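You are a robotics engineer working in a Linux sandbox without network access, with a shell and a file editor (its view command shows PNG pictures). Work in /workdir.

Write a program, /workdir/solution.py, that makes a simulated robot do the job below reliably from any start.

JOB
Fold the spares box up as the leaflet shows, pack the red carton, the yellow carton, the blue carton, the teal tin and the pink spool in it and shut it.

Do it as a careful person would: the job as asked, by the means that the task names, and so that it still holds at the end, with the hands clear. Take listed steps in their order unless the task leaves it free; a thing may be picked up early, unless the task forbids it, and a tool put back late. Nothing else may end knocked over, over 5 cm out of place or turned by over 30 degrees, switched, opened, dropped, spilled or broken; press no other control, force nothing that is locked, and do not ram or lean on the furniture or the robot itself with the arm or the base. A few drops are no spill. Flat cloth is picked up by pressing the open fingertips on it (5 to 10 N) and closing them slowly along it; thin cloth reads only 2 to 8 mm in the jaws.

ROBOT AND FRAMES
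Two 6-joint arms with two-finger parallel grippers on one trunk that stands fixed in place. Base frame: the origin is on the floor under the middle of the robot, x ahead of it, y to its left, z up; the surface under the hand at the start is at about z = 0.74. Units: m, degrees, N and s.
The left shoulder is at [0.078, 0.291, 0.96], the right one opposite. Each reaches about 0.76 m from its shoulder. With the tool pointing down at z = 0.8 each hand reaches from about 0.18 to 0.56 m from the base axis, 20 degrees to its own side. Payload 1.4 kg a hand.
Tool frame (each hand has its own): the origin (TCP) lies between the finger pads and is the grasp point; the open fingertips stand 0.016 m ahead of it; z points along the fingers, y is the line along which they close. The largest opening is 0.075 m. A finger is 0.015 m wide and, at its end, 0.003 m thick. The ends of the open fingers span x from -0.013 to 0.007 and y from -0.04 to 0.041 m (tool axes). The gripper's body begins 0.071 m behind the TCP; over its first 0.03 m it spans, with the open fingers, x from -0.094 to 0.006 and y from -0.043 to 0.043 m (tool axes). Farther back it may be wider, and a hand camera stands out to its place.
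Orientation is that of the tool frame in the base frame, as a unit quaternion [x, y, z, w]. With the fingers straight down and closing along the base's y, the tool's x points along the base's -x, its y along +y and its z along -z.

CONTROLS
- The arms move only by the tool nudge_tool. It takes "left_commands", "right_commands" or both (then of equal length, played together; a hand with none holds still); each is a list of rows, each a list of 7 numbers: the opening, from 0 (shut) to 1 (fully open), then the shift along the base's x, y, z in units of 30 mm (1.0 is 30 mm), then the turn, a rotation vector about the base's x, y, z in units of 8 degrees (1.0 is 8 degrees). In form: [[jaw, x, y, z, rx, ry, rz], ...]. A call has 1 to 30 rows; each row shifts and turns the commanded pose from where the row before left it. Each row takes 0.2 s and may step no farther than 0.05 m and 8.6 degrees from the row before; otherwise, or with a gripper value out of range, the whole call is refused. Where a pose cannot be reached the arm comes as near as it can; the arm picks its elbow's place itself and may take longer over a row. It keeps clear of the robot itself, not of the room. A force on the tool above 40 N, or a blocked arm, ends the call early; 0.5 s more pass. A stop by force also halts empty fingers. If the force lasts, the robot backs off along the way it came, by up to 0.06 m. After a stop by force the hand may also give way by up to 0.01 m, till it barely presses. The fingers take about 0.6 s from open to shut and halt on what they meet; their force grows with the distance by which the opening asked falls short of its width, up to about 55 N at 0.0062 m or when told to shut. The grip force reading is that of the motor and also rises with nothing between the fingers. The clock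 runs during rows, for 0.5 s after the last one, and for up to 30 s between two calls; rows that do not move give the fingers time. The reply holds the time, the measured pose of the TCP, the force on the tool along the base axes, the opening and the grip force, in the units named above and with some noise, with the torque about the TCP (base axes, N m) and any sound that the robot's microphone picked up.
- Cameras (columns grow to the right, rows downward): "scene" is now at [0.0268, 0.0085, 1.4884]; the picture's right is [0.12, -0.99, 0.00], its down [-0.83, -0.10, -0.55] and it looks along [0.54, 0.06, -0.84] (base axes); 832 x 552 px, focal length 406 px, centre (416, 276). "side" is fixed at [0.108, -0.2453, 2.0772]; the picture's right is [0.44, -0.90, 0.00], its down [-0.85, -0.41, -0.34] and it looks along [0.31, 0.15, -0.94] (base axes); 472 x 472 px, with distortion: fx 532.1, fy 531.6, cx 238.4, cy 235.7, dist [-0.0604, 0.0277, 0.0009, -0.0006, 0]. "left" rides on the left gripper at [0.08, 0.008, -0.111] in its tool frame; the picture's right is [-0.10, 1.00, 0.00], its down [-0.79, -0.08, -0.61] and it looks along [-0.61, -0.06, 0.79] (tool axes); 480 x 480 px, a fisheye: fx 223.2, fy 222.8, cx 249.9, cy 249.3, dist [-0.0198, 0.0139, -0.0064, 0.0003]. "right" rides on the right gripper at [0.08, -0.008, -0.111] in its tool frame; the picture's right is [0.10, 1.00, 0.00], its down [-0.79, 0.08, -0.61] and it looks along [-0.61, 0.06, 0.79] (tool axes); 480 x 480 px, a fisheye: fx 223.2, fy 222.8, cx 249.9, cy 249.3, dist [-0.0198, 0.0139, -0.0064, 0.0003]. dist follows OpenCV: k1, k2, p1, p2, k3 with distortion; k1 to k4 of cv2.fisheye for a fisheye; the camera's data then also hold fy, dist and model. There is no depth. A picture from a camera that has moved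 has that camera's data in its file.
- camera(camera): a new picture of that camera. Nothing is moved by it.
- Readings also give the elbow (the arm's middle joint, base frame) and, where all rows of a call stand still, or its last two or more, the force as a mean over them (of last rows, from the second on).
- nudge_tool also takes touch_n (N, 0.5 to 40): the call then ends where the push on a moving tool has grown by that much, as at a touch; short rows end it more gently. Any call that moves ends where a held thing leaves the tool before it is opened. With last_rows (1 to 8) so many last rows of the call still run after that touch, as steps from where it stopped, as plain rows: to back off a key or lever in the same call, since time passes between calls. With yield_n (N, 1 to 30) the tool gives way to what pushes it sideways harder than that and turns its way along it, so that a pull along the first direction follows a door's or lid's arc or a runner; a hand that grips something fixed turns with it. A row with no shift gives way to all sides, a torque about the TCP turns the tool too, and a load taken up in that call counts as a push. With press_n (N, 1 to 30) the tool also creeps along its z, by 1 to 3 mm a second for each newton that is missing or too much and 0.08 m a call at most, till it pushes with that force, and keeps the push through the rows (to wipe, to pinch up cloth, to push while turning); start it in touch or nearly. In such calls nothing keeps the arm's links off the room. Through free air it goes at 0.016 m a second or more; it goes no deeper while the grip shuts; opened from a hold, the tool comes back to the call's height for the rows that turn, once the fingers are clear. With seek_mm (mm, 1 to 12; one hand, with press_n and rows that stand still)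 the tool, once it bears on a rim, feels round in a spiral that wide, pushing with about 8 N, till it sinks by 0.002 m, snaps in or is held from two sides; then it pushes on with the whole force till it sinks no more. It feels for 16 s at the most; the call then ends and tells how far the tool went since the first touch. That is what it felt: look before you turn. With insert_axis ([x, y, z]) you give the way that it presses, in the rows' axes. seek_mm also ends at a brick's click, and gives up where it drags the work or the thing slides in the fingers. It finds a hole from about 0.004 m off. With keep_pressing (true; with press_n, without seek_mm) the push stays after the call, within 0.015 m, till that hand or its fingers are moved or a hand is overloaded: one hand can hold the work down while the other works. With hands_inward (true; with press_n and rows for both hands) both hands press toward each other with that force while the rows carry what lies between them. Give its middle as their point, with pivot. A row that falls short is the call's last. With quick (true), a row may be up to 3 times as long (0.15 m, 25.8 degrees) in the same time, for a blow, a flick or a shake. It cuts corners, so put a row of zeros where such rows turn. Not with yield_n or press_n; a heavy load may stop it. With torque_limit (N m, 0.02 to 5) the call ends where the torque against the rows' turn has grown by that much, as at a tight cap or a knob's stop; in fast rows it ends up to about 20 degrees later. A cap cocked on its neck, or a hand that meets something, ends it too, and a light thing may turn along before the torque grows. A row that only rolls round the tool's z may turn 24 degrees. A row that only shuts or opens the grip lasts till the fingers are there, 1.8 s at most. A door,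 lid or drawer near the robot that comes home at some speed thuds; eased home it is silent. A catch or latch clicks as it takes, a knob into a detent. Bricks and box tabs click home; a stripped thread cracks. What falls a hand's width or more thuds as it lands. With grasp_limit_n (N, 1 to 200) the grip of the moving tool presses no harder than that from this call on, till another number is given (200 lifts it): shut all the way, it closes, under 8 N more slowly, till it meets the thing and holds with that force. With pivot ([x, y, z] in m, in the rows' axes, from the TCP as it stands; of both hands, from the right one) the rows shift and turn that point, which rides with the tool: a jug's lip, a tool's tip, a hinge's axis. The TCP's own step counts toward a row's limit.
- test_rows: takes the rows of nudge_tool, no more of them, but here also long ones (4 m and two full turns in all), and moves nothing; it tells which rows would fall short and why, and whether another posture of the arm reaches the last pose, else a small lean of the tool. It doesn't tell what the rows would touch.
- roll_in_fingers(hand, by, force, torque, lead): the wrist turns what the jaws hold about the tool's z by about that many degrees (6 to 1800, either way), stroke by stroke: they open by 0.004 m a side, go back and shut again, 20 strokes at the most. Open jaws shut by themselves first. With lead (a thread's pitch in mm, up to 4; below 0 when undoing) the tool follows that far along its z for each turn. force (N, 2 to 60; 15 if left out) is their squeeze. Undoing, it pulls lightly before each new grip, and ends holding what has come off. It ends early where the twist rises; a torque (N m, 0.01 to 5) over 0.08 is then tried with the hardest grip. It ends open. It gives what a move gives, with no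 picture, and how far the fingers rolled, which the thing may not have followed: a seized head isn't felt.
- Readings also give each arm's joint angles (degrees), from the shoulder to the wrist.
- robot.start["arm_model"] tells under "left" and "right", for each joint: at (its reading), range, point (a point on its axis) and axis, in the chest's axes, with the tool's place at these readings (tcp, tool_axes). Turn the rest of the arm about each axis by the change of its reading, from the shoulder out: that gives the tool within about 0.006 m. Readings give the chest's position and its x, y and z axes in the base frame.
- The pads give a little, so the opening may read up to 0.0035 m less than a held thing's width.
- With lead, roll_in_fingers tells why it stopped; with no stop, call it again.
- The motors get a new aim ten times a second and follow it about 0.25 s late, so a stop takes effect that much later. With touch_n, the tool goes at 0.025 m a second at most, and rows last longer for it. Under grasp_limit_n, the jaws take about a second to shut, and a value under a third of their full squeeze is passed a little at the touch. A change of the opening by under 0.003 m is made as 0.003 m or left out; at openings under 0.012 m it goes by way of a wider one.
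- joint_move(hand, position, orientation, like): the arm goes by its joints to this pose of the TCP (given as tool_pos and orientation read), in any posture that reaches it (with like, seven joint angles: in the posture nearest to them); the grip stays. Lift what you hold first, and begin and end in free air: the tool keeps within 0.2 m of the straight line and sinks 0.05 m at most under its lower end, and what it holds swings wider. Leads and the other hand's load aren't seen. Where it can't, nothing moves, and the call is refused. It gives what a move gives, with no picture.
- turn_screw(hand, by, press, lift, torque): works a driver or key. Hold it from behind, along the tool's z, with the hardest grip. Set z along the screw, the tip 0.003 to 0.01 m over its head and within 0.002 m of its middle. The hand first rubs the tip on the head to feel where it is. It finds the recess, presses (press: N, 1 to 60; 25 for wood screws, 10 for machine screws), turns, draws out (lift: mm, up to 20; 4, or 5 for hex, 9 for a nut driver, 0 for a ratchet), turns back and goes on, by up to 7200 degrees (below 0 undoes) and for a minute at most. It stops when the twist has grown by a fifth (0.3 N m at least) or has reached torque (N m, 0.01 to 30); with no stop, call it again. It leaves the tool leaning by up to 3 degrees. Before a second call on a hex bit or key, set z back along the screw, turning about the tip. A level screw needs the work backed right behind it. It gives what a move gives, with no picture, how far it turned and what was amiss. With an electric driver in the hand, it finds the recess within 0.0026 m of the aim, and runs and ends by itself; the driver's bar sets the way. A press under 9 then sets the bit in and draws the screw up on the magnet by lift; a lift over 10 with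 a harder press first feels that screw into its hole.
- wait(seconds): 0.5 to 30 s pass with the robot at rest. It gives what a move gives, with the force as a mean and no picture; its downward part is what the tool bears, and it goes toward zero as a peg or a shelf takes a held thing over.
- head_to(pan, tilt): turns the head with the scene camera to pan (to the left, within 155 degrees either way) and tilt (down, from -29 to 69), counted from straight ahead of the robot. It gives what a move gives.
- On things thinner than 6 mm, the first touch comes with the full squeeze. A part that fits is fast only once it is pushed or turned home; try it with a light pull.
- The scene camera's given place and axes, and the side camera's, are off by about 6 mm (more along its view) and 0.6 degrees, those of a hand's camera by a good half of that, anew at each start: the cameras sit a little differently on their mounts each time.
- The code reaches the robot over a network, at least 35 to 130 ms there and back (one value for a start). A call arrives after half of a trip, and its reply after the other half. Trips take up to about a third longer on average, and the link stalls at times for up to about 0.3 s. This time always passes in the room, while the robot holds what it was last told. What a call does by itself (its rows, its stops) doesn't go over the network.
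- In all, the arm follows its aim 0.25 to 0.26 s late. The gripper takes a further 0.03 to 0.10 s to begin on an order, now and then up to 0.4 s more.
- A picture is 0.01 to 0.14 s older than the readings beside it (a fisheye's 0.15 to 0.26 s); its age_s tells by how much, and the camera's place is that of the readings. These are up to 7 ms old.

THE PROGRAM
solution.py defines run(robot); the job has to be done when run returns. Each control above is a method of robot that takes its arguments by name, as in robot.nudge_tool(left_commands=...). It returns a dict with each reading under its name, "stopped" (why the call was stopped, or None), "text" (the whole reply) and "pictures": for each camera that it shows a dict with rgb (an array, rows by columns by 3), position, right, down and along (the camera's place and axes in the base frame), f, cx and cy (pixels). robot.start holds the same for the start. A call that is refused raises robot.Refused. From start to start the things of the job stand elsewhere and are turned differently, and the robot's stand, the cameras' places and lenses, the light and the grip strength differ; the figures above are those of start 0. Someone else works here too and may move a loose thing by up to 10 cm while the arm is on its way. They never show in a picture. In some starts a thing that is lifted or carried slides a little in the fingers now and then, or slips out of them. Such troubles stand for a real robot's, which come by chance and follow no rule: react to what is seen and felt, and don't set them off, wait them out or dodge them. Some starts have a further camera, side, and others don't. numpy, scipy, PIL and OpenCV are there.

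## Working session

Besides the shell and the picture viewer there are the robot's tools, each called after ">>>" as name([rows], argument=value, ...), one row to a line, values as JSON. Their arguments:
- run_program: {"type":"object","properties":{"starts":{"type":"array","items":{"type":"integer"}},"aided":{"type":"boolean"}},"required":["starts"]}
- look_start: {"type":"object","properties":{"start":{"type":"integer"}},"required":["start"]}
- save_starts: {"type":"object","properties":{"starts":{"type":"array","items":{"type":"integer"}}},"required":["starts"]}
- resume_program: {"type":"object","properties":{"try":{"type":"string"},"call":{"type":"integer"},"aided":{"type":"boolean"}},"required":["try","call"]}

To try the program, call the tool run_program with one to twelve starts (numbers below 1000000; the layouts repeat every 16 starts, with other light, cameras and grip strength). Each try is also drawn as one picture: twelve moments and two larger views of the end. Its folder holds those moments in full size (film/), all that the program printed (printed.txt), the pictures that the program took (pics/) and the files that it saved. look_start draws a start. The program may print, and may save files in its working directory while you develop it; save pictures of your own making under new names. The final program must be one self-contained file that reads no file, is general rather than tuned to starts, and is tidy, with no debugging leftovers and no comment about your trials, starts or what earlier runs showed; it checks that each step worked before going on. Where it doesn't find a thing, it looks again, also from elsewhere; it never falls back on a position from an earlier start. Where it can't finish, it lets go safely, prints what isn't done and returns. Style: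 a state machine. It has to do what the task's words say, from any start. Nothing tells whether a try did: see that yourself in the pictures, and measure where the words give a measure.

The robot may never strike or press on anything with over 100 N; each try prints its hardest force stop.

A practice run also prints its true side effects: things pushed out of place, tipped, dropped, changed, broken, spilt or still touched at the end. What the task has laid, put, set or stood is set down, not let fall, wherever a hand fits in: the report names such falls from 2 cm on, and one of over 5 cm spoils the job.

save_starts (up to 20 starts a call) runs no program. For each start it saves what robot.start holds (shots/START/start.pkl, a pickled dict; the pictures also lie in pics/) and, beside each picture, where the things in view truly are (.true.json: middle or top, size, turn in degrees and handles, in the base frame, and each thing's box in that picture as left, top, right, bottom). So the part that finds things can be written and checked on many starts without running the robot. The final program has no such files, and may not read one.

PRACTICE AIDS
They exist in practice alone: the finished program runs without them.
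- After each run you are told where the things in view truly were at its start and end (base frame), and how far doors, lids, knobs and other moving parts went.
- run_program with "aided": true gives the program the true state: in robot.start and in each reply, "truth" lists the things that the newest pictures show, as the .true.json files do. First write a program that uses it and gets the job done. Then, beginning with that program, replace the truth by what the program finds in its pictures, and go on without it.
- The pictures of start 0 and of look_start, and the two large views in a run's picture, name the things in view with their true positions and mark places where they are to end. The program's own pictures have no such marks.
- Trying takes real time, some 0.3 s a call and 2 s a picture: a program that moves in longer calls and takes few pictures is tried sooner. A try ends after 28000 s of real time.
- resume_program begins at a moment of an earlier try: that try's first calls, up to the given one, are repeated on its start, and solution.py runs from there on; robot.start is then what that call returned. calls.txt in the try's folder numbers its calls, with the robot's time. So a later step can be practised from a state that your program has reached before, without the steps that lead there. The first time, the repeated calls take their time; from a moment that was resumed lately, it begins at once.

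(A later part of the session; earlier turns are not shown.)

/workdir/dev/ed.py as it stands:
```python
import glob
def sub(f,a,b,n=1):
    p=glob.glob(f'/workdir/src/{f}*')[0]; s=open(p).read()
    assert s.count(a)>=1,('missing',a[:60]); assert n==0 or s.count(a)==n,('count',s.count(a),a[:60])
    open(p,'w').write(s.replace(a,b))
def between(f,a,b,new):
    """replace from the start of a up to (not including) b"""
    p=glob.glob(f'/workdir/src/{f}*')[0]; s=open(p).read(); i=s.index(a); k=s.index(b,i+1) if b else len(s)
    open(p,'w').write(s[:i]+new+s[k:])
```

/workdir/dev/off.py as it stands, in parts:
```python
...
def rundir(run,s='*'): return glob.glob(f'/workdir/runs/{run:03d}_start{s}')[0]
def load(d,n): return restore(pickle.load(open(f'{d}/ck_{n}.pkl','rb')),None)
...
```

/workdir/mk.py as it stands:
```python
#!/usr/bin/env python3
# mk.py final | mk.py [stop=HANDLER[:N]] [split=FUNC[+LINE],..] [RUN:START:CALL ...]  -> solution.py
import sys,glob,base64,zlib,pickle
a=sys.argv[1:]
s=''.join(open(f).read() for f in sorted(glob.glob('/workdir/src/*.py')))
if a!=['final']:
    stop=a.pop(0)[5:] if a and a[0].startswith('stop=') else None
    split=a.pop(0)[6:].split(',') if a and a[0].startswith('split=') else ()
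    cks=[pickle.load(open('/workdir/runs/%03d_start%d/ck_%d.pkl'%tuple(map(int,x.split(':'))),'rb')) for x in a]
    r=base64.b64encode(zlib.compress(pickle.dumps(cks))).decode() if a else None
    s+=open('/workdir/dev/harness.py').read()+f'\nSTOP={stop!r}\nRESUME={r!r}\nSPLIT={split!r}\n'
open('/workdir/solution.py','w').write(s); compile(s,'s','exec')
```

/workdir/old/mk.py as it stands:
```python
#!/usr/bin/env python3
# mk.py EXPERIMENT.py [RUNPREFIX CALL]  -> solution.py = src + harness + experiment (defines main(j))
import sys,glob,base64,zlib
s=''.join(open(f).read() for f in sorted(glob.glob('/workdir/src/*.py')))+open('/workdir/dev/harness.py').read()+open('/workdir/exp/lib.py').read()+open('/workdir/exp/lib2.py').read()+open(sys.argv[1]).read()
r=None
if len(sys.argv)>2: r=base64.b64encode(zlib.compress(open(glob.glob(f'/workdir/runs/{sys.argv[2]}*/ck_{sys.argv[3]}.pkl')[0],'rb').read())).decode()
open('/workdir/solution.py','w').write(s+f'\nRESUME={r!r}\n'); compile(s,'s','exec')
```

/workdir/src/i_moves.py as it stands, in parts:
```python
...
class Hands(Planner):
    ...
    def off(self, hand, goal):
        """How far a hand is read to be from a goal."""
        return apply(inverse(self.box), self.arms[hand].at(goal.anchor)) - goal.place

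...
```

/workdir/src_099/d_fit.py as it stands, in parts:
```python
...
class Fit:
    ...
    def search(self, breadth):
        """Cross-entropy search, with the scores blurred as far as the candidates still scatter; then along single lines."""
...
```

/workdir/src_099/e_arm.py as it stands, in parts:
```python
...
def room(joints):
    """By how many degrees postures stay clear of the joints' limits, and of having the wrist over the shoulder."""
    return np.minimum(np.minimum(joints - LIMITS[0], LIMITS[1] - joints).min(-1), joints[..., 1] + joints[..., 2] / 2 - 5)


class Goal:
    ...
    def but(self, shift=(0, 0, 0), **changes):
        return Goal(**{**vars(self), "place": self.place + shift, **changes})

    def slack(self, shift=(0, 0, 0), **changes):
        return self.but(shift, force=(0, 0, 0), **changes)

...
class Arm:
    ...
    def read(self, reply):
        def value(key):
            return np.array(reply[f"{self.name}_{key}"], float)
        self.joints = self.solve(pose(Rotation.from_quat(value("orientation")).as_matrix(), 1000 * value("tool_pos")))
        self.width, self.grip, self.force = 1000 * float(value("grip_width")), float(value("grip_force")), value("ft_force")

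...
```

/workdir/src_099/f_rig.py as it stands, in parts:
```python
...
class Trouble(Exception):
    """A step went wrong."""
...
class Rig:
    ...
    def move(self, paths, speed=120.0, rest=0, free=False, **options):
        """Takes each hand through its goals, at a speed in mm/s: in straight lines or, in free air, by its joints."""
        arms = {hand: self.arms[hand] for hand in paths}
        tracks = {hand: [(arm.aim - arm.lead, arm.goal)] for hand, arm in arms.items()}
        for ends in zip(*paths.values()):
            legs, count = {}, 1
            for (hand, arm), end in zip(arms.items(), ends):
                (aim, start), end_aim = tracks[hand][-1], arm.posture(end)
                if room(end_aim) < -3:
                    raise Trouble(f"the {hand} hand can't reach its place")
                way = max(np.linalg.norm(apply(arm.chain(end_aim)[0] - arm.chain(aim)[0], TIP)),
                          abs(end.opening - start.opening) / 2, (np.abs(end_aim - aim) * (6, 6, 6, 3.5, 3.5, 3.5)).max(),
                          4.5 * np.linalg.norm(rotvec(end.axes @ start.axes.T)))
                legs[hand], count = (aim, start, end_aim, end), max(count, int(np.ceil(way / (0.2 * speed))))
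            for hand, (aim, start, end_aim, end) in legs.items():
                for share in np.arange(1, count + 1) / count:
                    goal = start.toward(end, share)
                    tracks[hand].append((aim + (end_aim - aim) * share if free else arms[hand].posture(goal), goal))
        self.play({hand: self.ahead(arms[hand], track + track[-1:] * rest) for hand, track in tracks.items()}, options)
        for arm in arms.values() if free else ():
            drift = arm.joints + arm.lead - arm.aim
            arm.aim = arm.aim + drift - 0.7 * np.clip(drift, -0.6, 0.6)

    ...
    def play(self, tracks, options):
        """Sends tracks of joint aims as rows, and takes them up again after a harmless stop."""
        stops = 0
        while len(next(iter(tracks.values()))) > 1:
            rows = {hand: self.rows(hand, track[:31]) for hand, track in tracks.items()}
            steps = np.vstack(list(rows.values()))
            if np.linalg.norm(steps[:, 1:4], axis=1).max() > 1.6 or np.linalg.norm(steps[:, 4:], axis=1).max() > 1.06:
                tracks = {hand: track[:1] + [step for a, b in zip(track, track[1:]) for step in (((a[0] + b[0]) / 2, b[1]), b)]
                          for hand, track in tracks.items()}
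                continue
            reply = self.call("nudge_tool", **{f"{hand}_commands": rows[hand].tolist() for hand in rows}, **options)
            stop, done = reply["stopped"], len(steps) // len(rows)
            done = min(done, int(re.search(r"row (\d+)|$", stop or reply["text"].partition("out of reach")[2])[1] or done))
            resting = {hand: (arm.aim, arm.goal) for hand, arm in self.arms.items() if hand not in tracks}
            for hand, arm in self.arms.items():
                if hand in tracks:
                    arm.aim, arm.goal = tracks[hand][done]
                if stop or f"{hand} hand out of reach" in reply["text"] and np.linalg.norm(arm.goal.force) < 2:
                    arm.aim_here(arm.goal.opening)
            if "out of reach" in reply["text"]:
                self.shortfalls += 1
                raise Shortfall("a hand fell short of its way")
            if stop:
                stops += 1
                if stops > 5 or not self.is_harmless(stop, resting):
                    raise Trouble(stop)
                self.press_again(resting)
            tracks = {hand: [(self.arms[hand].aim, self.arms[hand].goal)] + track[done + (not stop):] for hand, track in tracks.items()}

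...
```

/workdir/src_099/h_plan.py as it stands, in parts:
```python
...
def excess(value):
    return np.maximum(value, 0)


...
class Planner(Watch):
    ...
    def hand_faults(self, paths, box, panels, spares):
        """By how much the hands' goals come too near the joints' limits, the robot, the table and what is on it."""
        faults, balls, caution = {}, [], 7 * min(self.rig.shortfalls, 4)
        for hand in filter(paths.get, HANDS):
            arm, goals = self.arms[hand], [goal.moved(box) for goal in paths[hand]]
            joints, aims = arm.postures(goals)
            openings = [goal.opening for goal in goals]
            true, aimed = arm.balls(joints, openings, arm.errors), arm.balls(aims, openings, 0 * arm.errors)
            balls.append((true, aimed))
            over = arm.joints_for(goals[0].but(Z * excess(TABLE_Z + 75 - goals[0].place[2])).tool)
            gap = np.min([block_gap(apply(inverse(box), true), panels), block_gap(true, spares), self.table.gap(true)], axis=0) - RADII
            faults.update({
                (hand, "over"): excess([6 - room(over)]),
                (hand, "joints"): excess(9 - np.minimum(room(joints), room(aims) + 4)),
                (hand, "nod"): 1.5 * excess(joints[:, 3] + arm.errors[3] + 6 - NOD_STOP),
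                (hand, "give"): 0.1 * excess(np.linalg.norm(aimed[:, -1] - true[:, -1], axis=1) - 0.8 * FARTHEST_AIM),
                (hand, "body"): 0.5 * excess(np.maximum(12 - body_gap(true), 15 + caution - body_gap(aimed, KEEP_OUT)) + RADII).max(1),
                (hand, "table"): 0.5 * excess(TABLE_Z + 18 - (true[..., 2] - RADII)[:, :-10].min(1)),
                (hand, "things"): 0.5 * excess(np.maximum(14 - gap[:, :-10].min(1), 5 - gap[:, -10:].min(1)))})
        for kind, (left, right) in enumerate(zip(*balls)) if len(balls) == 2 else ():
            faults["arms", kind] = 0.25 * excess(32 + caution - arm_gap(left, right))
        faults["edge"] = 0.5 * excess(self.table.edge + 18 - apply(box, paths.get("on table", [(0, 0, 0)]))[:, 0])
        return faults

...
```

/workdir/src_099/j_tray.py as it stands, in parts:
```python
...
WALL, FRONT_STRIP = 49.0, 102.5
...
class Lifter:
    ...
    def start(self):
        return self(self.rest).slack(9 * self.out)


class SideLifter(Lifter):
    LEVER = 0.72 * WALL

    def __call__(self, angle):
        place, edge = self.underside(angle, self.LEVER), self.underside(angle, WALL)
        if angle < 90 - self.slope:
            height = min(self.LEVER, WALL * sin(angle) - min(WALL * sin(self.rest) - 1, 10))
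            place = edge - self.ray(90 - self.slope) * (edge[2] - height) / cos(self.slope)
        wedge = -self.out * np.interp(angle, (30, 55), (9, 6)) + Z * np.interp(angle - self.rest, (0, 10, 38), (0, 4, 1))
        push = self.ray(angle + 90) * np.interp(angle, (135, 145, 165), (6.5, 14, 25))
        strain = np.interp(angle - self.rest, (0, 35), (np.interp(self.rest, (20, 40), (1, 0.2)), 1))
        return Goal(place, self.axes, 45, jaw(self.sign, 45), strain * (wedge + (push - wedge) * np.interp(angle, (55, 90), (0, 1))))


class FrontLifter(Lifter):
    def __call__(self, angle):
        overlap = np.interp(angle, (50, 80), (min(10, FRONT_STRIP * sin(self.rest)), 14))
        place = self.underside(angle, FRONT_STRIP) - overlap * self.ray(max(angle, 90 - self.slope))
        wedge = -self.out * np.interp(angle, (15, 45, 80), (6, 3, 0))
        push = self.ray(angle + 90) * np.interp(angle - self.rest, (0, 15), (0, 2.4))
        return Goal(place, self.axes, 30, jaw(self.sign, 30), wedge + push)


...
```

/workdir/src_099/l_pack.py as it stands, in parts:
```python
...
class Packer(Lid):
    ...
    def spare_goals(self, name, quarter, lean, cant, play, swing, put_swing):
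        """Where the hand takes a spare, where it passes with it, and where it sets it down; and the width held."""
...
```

```bash
cd /workdir && python3 - <<'E'
exec(open('dev/ed.py').read())
sub('j_','return self(self.rest).slack(9 * self.out)','return self(self.rest).slack(self.RUN_UP * self.out)')
sub('j_','''    LEVER = 0.72 * WALL
''','''    LEVER, RUN_UP = 0.72 * WALL, 15
''')
sub('j_','''class FrontLifter(Lifter):
''','''class FrontLifter(Lifter):
    RUN_UP = 10

''')
E
cat src/l_pack.py; sed -n '/def roll_over/,$p' src/j_tray.py
```

```text
# ---------------------------------------------------------------- packing

CARRY_HEIGHT, GENTLE_GRIP = 88.0, 10


class Packer(Lid):
    """Puts the spares into the tray with the left hand."""

    def __init__(self, robot):
        super().__init__(robot)
        self.picked_at = None
        self.dispute = None, None  # the head's and the hand's sighting of a spare, when they last differed

    def is_inside(self, name):
        seen = self.spares[name]
        u, v, z = apply(inverse(self.box) @ seen.frame, SPARES[name].corners(seen.size)).T
        return np.abs(u).max() < 93 and -84 < v.min() and v.max() < 75 and z.max() < 45

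    def search_spare(self, name):
        """Looks for a spare with the hand's camera from several places."""
        for u, v in ((0, 60), (0, 250), (120, 180), (-120, 180)):
            self.look_out(u, v)
            seen = find_spare(name, *self.view("left"), apply(self.box, (u, v, 0)), 220)
            if seen:
                self.spares[name] = seen
                break
        self.park("left")
        if name not in self.spares:
            raise Trouble(f"the {name} is nowhere to be seen")

    def spare_goals(self, name, quarter, lean, cant, play, swing, put_swing):
        """Where the hand takes a spare, where it passes with it, and where it sets it down; and the width held."""
        seen, spare = self.spares[name], SPARES[name]
        local = inverse(self.box) @ seen.frame
        reach = bearing(local[:3, 3] - apply(inverse(self.box), self.arms["left"].base))
        lengthwise = quarter % 180 > 0
        width, put_yaw = seen.size[1 - lengthwise], 90 * lengthwise - 90 + put_swing * spare.round
        yaw = reach + (swing if spare.round else wrap(bearing(local[:3, 0]) + quarter - reach))
        on_floor = within(PANELS["floor"].corners, local[:2, 3])
        height = 4 + 26 * abs(sin(cant))
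        pick = Goal(local[:3, 3] + Z * (height + CARD * on_floor), stance(yaw, lean) @ turn(X * cant), min(width + play, OPEN))
        put = Goal(spare.slot + (0, -3 * lengthwise, height - 0.5), stance(put_yaw, lean), width + 8)
        between = Goal((pick.place + put.place) / 2, stance((yaw + put_yaw) / 2, lean), width)
        return [pick, *(goal.but(Z * (CARRY_HEIGHT - goal.place[2])) for goal in (pick, between, put)), put], width

    def pack_spare(self, name):
        def make(quarter, *values):
            return {"left": self.spare_goals(name, quarter, *values)[0], "toll": 3 * (quarter % 180 > 0)}
        disputed = self.spares[name].agrees(self.dispute[0], 5)
        if disputed:  # it hasn't moved, so glare or shade has misled one of the cameras
            self.spares[name] = max(filter(None, self.dispute), key=lambda seen: seen.match)
        quarters = [(0,)] if SPARES[name].round else [(0,), (90,), (180,), (270,)]
        values = self.arrange(make, [(15, 14), (0, 6), (20, 5), (0, 50), (20, 40)], quarters, [name])
        (pick, *_), _ = self.spare_goals(name, *values)
        self.travel("left", pick)
        self.confirm("left")
        self.go("left", pick.but(Z * (self.spares[name].size[2] + 14)), speed=70, rest=2)
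        self.close_look(name, disputed)
        (pick, *way, put), width = self.spare_goals(name, *values)
        pick = pick.but(self.settle("left", pick.but(Z * (self.spares[name].size[2] + 4))))
        self.go("left", pick, speed=50, rest=1)
        if self.off("left", pick)[2] > 8:
            raise Trouble(f"the fingers don't get round the {name}")
        self.go("left", pick.but(opening=0), rest=4, grasp_limit_n=GENTLE_GRIP)
        self.check_hold(name, width)
        self.picked_at, self.rig.carrying = pick.moved(self.box), True
        self.go("left", *(goal.but(opening=0) for goal in way), speed=90)
        if np.linalg.norm(self.off("left", way[-1])[:2]) > 8:
            raise Trouble(f"the {name} has met something on its way")
        shift = self.settle("left", way[-1].but(opening=0))
        self.check_hold(name, width)
        self.go("left", put.but(shift, opening=0), speed=50, rest=1)
        self.check_hold(name, width)
        if self.off("left", put)[2] > 7:
            raise Trouble(f"the {name} doesn't go down into its place")
        self.rig.carrying = False
        self.go("left", put.but(shift), rest=2)
        self.go("left", way[-1].but(shift), speed=80)
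        self.packed.append(name)
        self.review("left")

    def close_look(self, name, disputed):
        """Checks with the hand's camera that a spare is still in its place, and centres it between the fingers."""
        before = self.spares[name]
        seen = find_spare(name, *self.view("left"), before.frame[:3, 3], 110)
        if not before.agrees(seen, 15):
            if not disputed:
                self.dispute = before, seen
                raise Trouble(f"the {name} isn't where it was seen")
        elif seen.match > 0.45:
            *shift, yaw = before.way_to(seen)
            across = unit((inverse(before.frame) @ self.arms["left"].tool)[:2, 1])
            self.spares[name] = Sighting(slid(before.frame, *across * (across @ shift), yaw), before.size)

    def check_hold(self, name, width):
        if abs(self.arms["left"].width + 1.5 - width) > 6:
            raise Trouble(f"the {name} isn't in the hand")

    def put_back(self):
        """Sets a spare that is still in the hand down where it was taken."""
        self.rig.carrying = False
        if self.arms["left"].width > 12:
            here, pick = self.here("left"), self.picked_at.moved(inverse(self.box))
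            way = [goal.but(Z * (CARRY_HEIGHT - goal.place[2])) for goal in (here, pick)] + [pick]
            self.go("left", *(goal.but(opening=0) for goal in way), speed=60, rest=1)
            self.go("left", pick, rest=2)


    def roll_over(self):
        """Rolls the inner wall over the ears.

        A hard push close to the wall's top sets the crease there. The jaws then close at the inner wall's very foot,
        as higher up they would wedge it on the floor.
        """
        def both(sign, along, slope, lean, *hold):
            return Roller(self.angles, sign, along, slope, lean), presser(*hold, 4.5 * Y - 19 * Z)

        def make(*values):
            roller, holder = both(*values)
            over = roller.over()
            return {"left": [over[0].but((0, 12, 30)), *over[::3], roller.closer()[2], roller.inside(5, 34, 8), roller.inside(6, 14, 2)],
                    "right": [holder]}
        roller, holder = both(*self.arrange(
            make, [(0, 12), (0, 4), (0, 15), (0, 25), (-50, 25), (45, 40), (20, 20)], SIGNS, ["front"]))
        over, inside = roller.over(), roller.inside
        self.hold_down("right", holder)
        self.travel("left", over[0].slack(Y * 12))
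        self.confirm("left")
        self.expect(ROLLED, SPRUNG, *({**SPRUNG, "top": top, "inner": inner} for top, inner in ((54, 25), (25, 70), (20, 20), (1, 16))))
        self.go("left", over[0].slack(Y * 12), *over[:5], speed=50)
        self.go("left", *over[5:], speed=30)
        self.go("left", *roller.closer(), speed=30)
        if self.off("left", inside(50, 23, 0, 0))[1] > 18:
            raise Trouble("the finger has slipped off the inner wall")
        for press, rows in ((15, 3), (17, 15), (19, 20), (21, 20), (23, 20), (25, 20)):
            self.go("left", inside(45, 27, press, 0).but(7 * Y), speed=35, rest=rows)
            if self.off("left", inside(35, 23, 0, 0))[2] < 0:
                break
        self.go("left", inside(28, 28, 7, 0), inside(14, 34, 6, 0), speed=35)
        for height, width in ((7, 35), (4, 37), (2, 39)):
            self.sink("left", inside(height, width, 6))
            self.go("left", inside(height + 1, 26, 3), inside(height + 1, 13, 2), speed=25, rest=2)
            if self.arms["left"].width < 16:
                break
        shut = inside(8, 10, 3).but(opening=12, anchor=jaw(-roller.sign, 10), force=-3 * Z)
        self.go_both(shut, holder.slack(Z * 12), speed=60)
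        self.park("right")
        self.squeeze_home("left", shut)

    def squeeze_home(self, hand, grip):
        """Squeezes the foot of the inner wall home, then eases the grip under a push, so that the tabs sink into their slots."""
        self.go(hand, grip.but(opening=0, force=-8 * Z), speed=30, rest=5)
        self.go(hand, grip.but(opening=0, force=-22 * Z), speed=30, rest=2)
        for squeeze in (20, 13, 8):
            if self.rig.clicks < 2:
                self.go(hand, grip.but(-4 * Z, opening=0, force=-22 * Z), rest=4, grasp_limit_n=squeeze)
        self.go(hand, grip.slack(opening=30), rest=2)
        if self.rig.clicks < 2:
            self.go(hand, grip.slack(8 * Y, opening=OPEN), rest=2)
        self.review(hand)

    def seat_tabs(self):
        def grip(yaw, lean, slope, v, z, opening):
            return Goal((0, v, z), turn(X * slope) @ upright(yaw, -lean * X), opening)

        def make(hand, *posture):
            return {hand: [grip(*posture, 0, 78, 12, 60), grip(*posture, 7, 91, 8, 0).but(force=-22 * Z)]}
        hand, *posture = self.arrange(make, [(8, 8)], product(HANDS, (0, 180)), ["front", "near front ear", "far front ear"])
        self.travel(hand, grip(*posture, 0, 78, 60, 60))
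        self.confirm(hand)
        self.expect(ROLLED, SPRUNG)
        self.go(hand, grip(*posture, 0, 78, 60, 60), grip(*posture, 3, 78, 12, 60), speed=50, rest=1)
        self.go(hand, grip(*posture, 7, 90, 12, 12), speed=30)
        self.squeeze_home(hand, grip(*posture, 7, 91, 12, 0))

    def press_tabs(self):
        def tip(yaw, lean):
            return Goal((0, 87, 53), upright(yaw, -lean * X))
        hand, *posture = self.arrange(lambda hand, *posture: {hand: [tip(*posture).but(force=-20 * Z)]},
                                      [(8, 8)], product(HANDS, (90, -90)), ["front"])
        self.travel(hand, tip(*posture).but(opening=30))
        self.confirm(hand)
        goal = tip(*posture).but(self.settle(hand, tip(*posture).but(Z * 12)))
        self.expect(LOCKED, SPRUNG)
        self.go(hand, goal, goal.but(force=-21 * Z), rest=3)
        self.go(hand, goal, goal.but(Z * 30, opening=60), speed=70)
        self.review(hand)
```

```bash
cd /workdir && ./sh1 99 17 pack 1 30 | grep -v "^spare.* \(yellow\|blue\|teal\|pink\)" | cut -c1-170; ./sh1 99 42 pack 1 40 | grep -v "spare.* \(yellow\|blue\|teal\|pink\)" | tail -12 | cut -c1-170; ./sh1 99 47 inner_wall 1 40 | cut -c1-200
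```

```text
@ 540 pack t=1367
spare 156  red carton [-208 238] 0.59 h22 err[0 1 0]
= pack_spare red carton 1.2/0 [180 33 -3 20 0 20] at [419 -147 -23]  
544 look 66 225 0.96 d[0 0 0] err[0 -7 0] 
545 pac11 L[-208 238 41] off[-2 0 -2] F[-1 1 0] w65.7 
spare 159 hand red carton [-217 244] 0.61 h22 err[-9 7 0]
549 pac15 L[-207 237 7] off[-1 0 -1] F[0 1 0] w65.7 
550 pac18 L[-207 237 7] off[-2 0 -1] F[0 0 1] w44.1 g11 
552 pac21 L[0 33 88] off[-4 3 -6] F[-3 2 -2] w44.1 g11 BW=31
556 pac26 L[6 30 17] off[-4 2 -5] F[0 -1 -1] w44.1 g11 
557 pac31 L[6 30 17] off[-3 1 -5] F[0 0 0] w52.2 
557 pac32 L[6 30 97] off[-3 1 -85] F[0 0 0] w52.2 
# TROUBLE the left hand can't reach its place move<go<go<pack_spare
544 tak3 L[-102 0 22] off[-1 1 0] F[-2 2 1] w39.8 
545 clo1 L[-102 0 22] off[-2 0 -2] F[2 -1 2] w2.2 g33 box=[454 -130 -23]
547 lea1 L[-102 -4 22] off[-1 1 -2] F[1 -1 0] w36.0 box=[395 -155 -8]
551 look 65 228 0.96 d[1 2 0] err[2 -2 0] 
= pack_spare red carton 0.2/0 [180 22 1 20 9 32] at [397 -157 -8]  moved
554 look 66 185 0.93 d[0 0 0] err[2 -2 0] 
555 pac11 L[-172 314 40] off[-2 0 -1] F[0 1 0] w64.0 
spare 159 hand red carton [-175 319] 0.63 h22 err[-5 5 -3]
558 pac15 L[-173 314 4] off[-1 0 -1] F[0 1 0] w64.0 
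559 pac18 L[-173 314 4] off[0 0 -2] F[0 -1 -1] w44.2 g7 
561 pac21 L[0 33 88] off[-4 4 -6] F[-6 4 -2] w44.2 g7 BW=30
# TROUBLE the left hand can't reach its place move<go<go<settle<pack_spare
@ 386 inner_wall t=893
= roll_over front 2.9/0 [1 9 -5 22 -10 -58 60 33] at [401 -201 -4]  
389 look 46 181 0.85 d[0 0 0] err[-1 -4 -1] 
390 hol3 R[-10 -58 11] off[-1 0 1] F[-1 0 2] w59.2 
391 hol4 R[-10 -58 3] off[-4 0 0] F[0 -4 24] w59.2 FEn=84
394 look 47 139 0.91 d[1 0 0] err[0 -4 -1] 
395 rol21 L[9 82 83] off[0 -5 -1] F[-4 9 1] w43.9 Sn=87 FEn=90 FW=90 WT=7 IW=23 FEf=90
396 rol22 L[9 66 59] off[-1 -7 -17] F[2 -2 5] w44.0 Sn=89 WT=82 IW=34
! 397 ['stopped in row 25 (left hand): the held thing left the tool']
! 399 ['stopped in row 11 (left hand): the held thing left the tool']
! 401 ['stopped in row 7 (left hand): the held thing left the tool']
! 403 ['stopped in row 4 (left hand): the held thing left the tool']
! 405 ['stopped in row 5 (left hand): the held thing left the tool']
! 407 ['stopped in row 15 (left hand): the held thing left the tool']
407 rol23 L[9 93 41] off[-2 -3 -4] F[0 1 2] w24.8 g1 Sn=90 FEn=89 FW=84 WT=87 IW=23 FEf=89 box=[409 -203 -4]
# TROUBLE stopped in row 15 (left hand): the held thing left the tool play<move<go<go<roll_over
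```

```bash
cd /workdir && python3 - <<'E'
exec(open('dev/ed.py').read())
sub('l_','''            return {"left": self.spare_goals(name, quarter, *values)[0], "toll": 3 * (quarter % 180 > 0)}
''','''            goals, _ = self.spare_goals(name, quarter, *values)
            return {"left": [*goals, goals[-2].but((6, -6, 0))], "toll": 3 * (quarter % 180 > 0)}
''')
sub('f_','''                    raise Trouble(f"the {hand} hand can't reach its place")''','''                    self.shortfalls += 1
                    raise Trouble(f"the {hand} hand can't reach its place")''')
sub('h_','excess(9 - np.minimum(room(joints), room(aims) + 4))','excess(9 + caution / 5 - np.minimum(room(joints), room(aims) + 4))')
E
cat dev/fakeall.sh; cat > /tmp/t6.py <<'E'
exec(open('/workdir/dev/off.py').read())
for s,n in ((17,552),(42,561)):
    d=rundir(99,s); j=load(d,max(k for k in (int(re.search(r'ck_(\d+)',f)[1]) for f in glob.glob(d+'/ck_*')) if k<=n))
    for k,c,kw,r in pickle.load(open(d+'/calls.pkl','rb')):
        if n<=k<=n+4: j.arms['left'].read(r); print(s,k,j.arms['left'].joints)
E
python3 /tmp/t6.py
```

```text
#!/bin/bash
cd /workdir; L=${@:-0 1 2 3 4 5 6 7 8 9 10 11 12 13 14 15}
echo $L | tr ' ' '\n' | xargs -P2 -I{} sh -c 'python3 dev/fake.py {} 2>&1 | tail -2 | cut -c1-200 | tr "\n" " "; echo' | sort -n
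17 552 [-41.6  66.9  34.3  67.6  31.8  69.8]
17 553 [-41.6  67.   34.2  67.7  31.8  69.9]
17 554 [-41.8  70.   27.4  71.5  31.8  69.9]
17 555 [-41.8  69.6  28.8  70.8  31.7  69.8]
17 556 [-42.   72.8  38.6  57.3  31.8  69.8]
42 561 [-48.   65.3  36.8  66.7  17.8  47.7]
42 562 [-48.   65.4  36.6  66.9  17.8  47.7]
42 563 [-48.1  70.4  27.8  72.7  17.9  47.9]
42 564 [-40.2  25.8 105.7  37.6  17.7  47.2]
42 565 [-23.2   0.7 142.3  28.6  19.7  56. ]
```

```bash
cd /workdir && ./mk.py && dev/fakeall.sh 1 12 14 7 2>&1 | tail -5
```

```text
The box is folded, packed and shut. 1 [468 -151] SHUT calls 489 t=1448 cpu 140 
The box is folded, packed and shut. 12 [499 -279] SHUT calls 542 t=1638 cpu 218 
The box is folded, packed and shut. 14 [348 -234] SHUT calls 513 t=1488 cpu 199 
The box is folded, packed and shut. 7 [334 -203] SHUT calls 527 t=1531 cpu 201 
```

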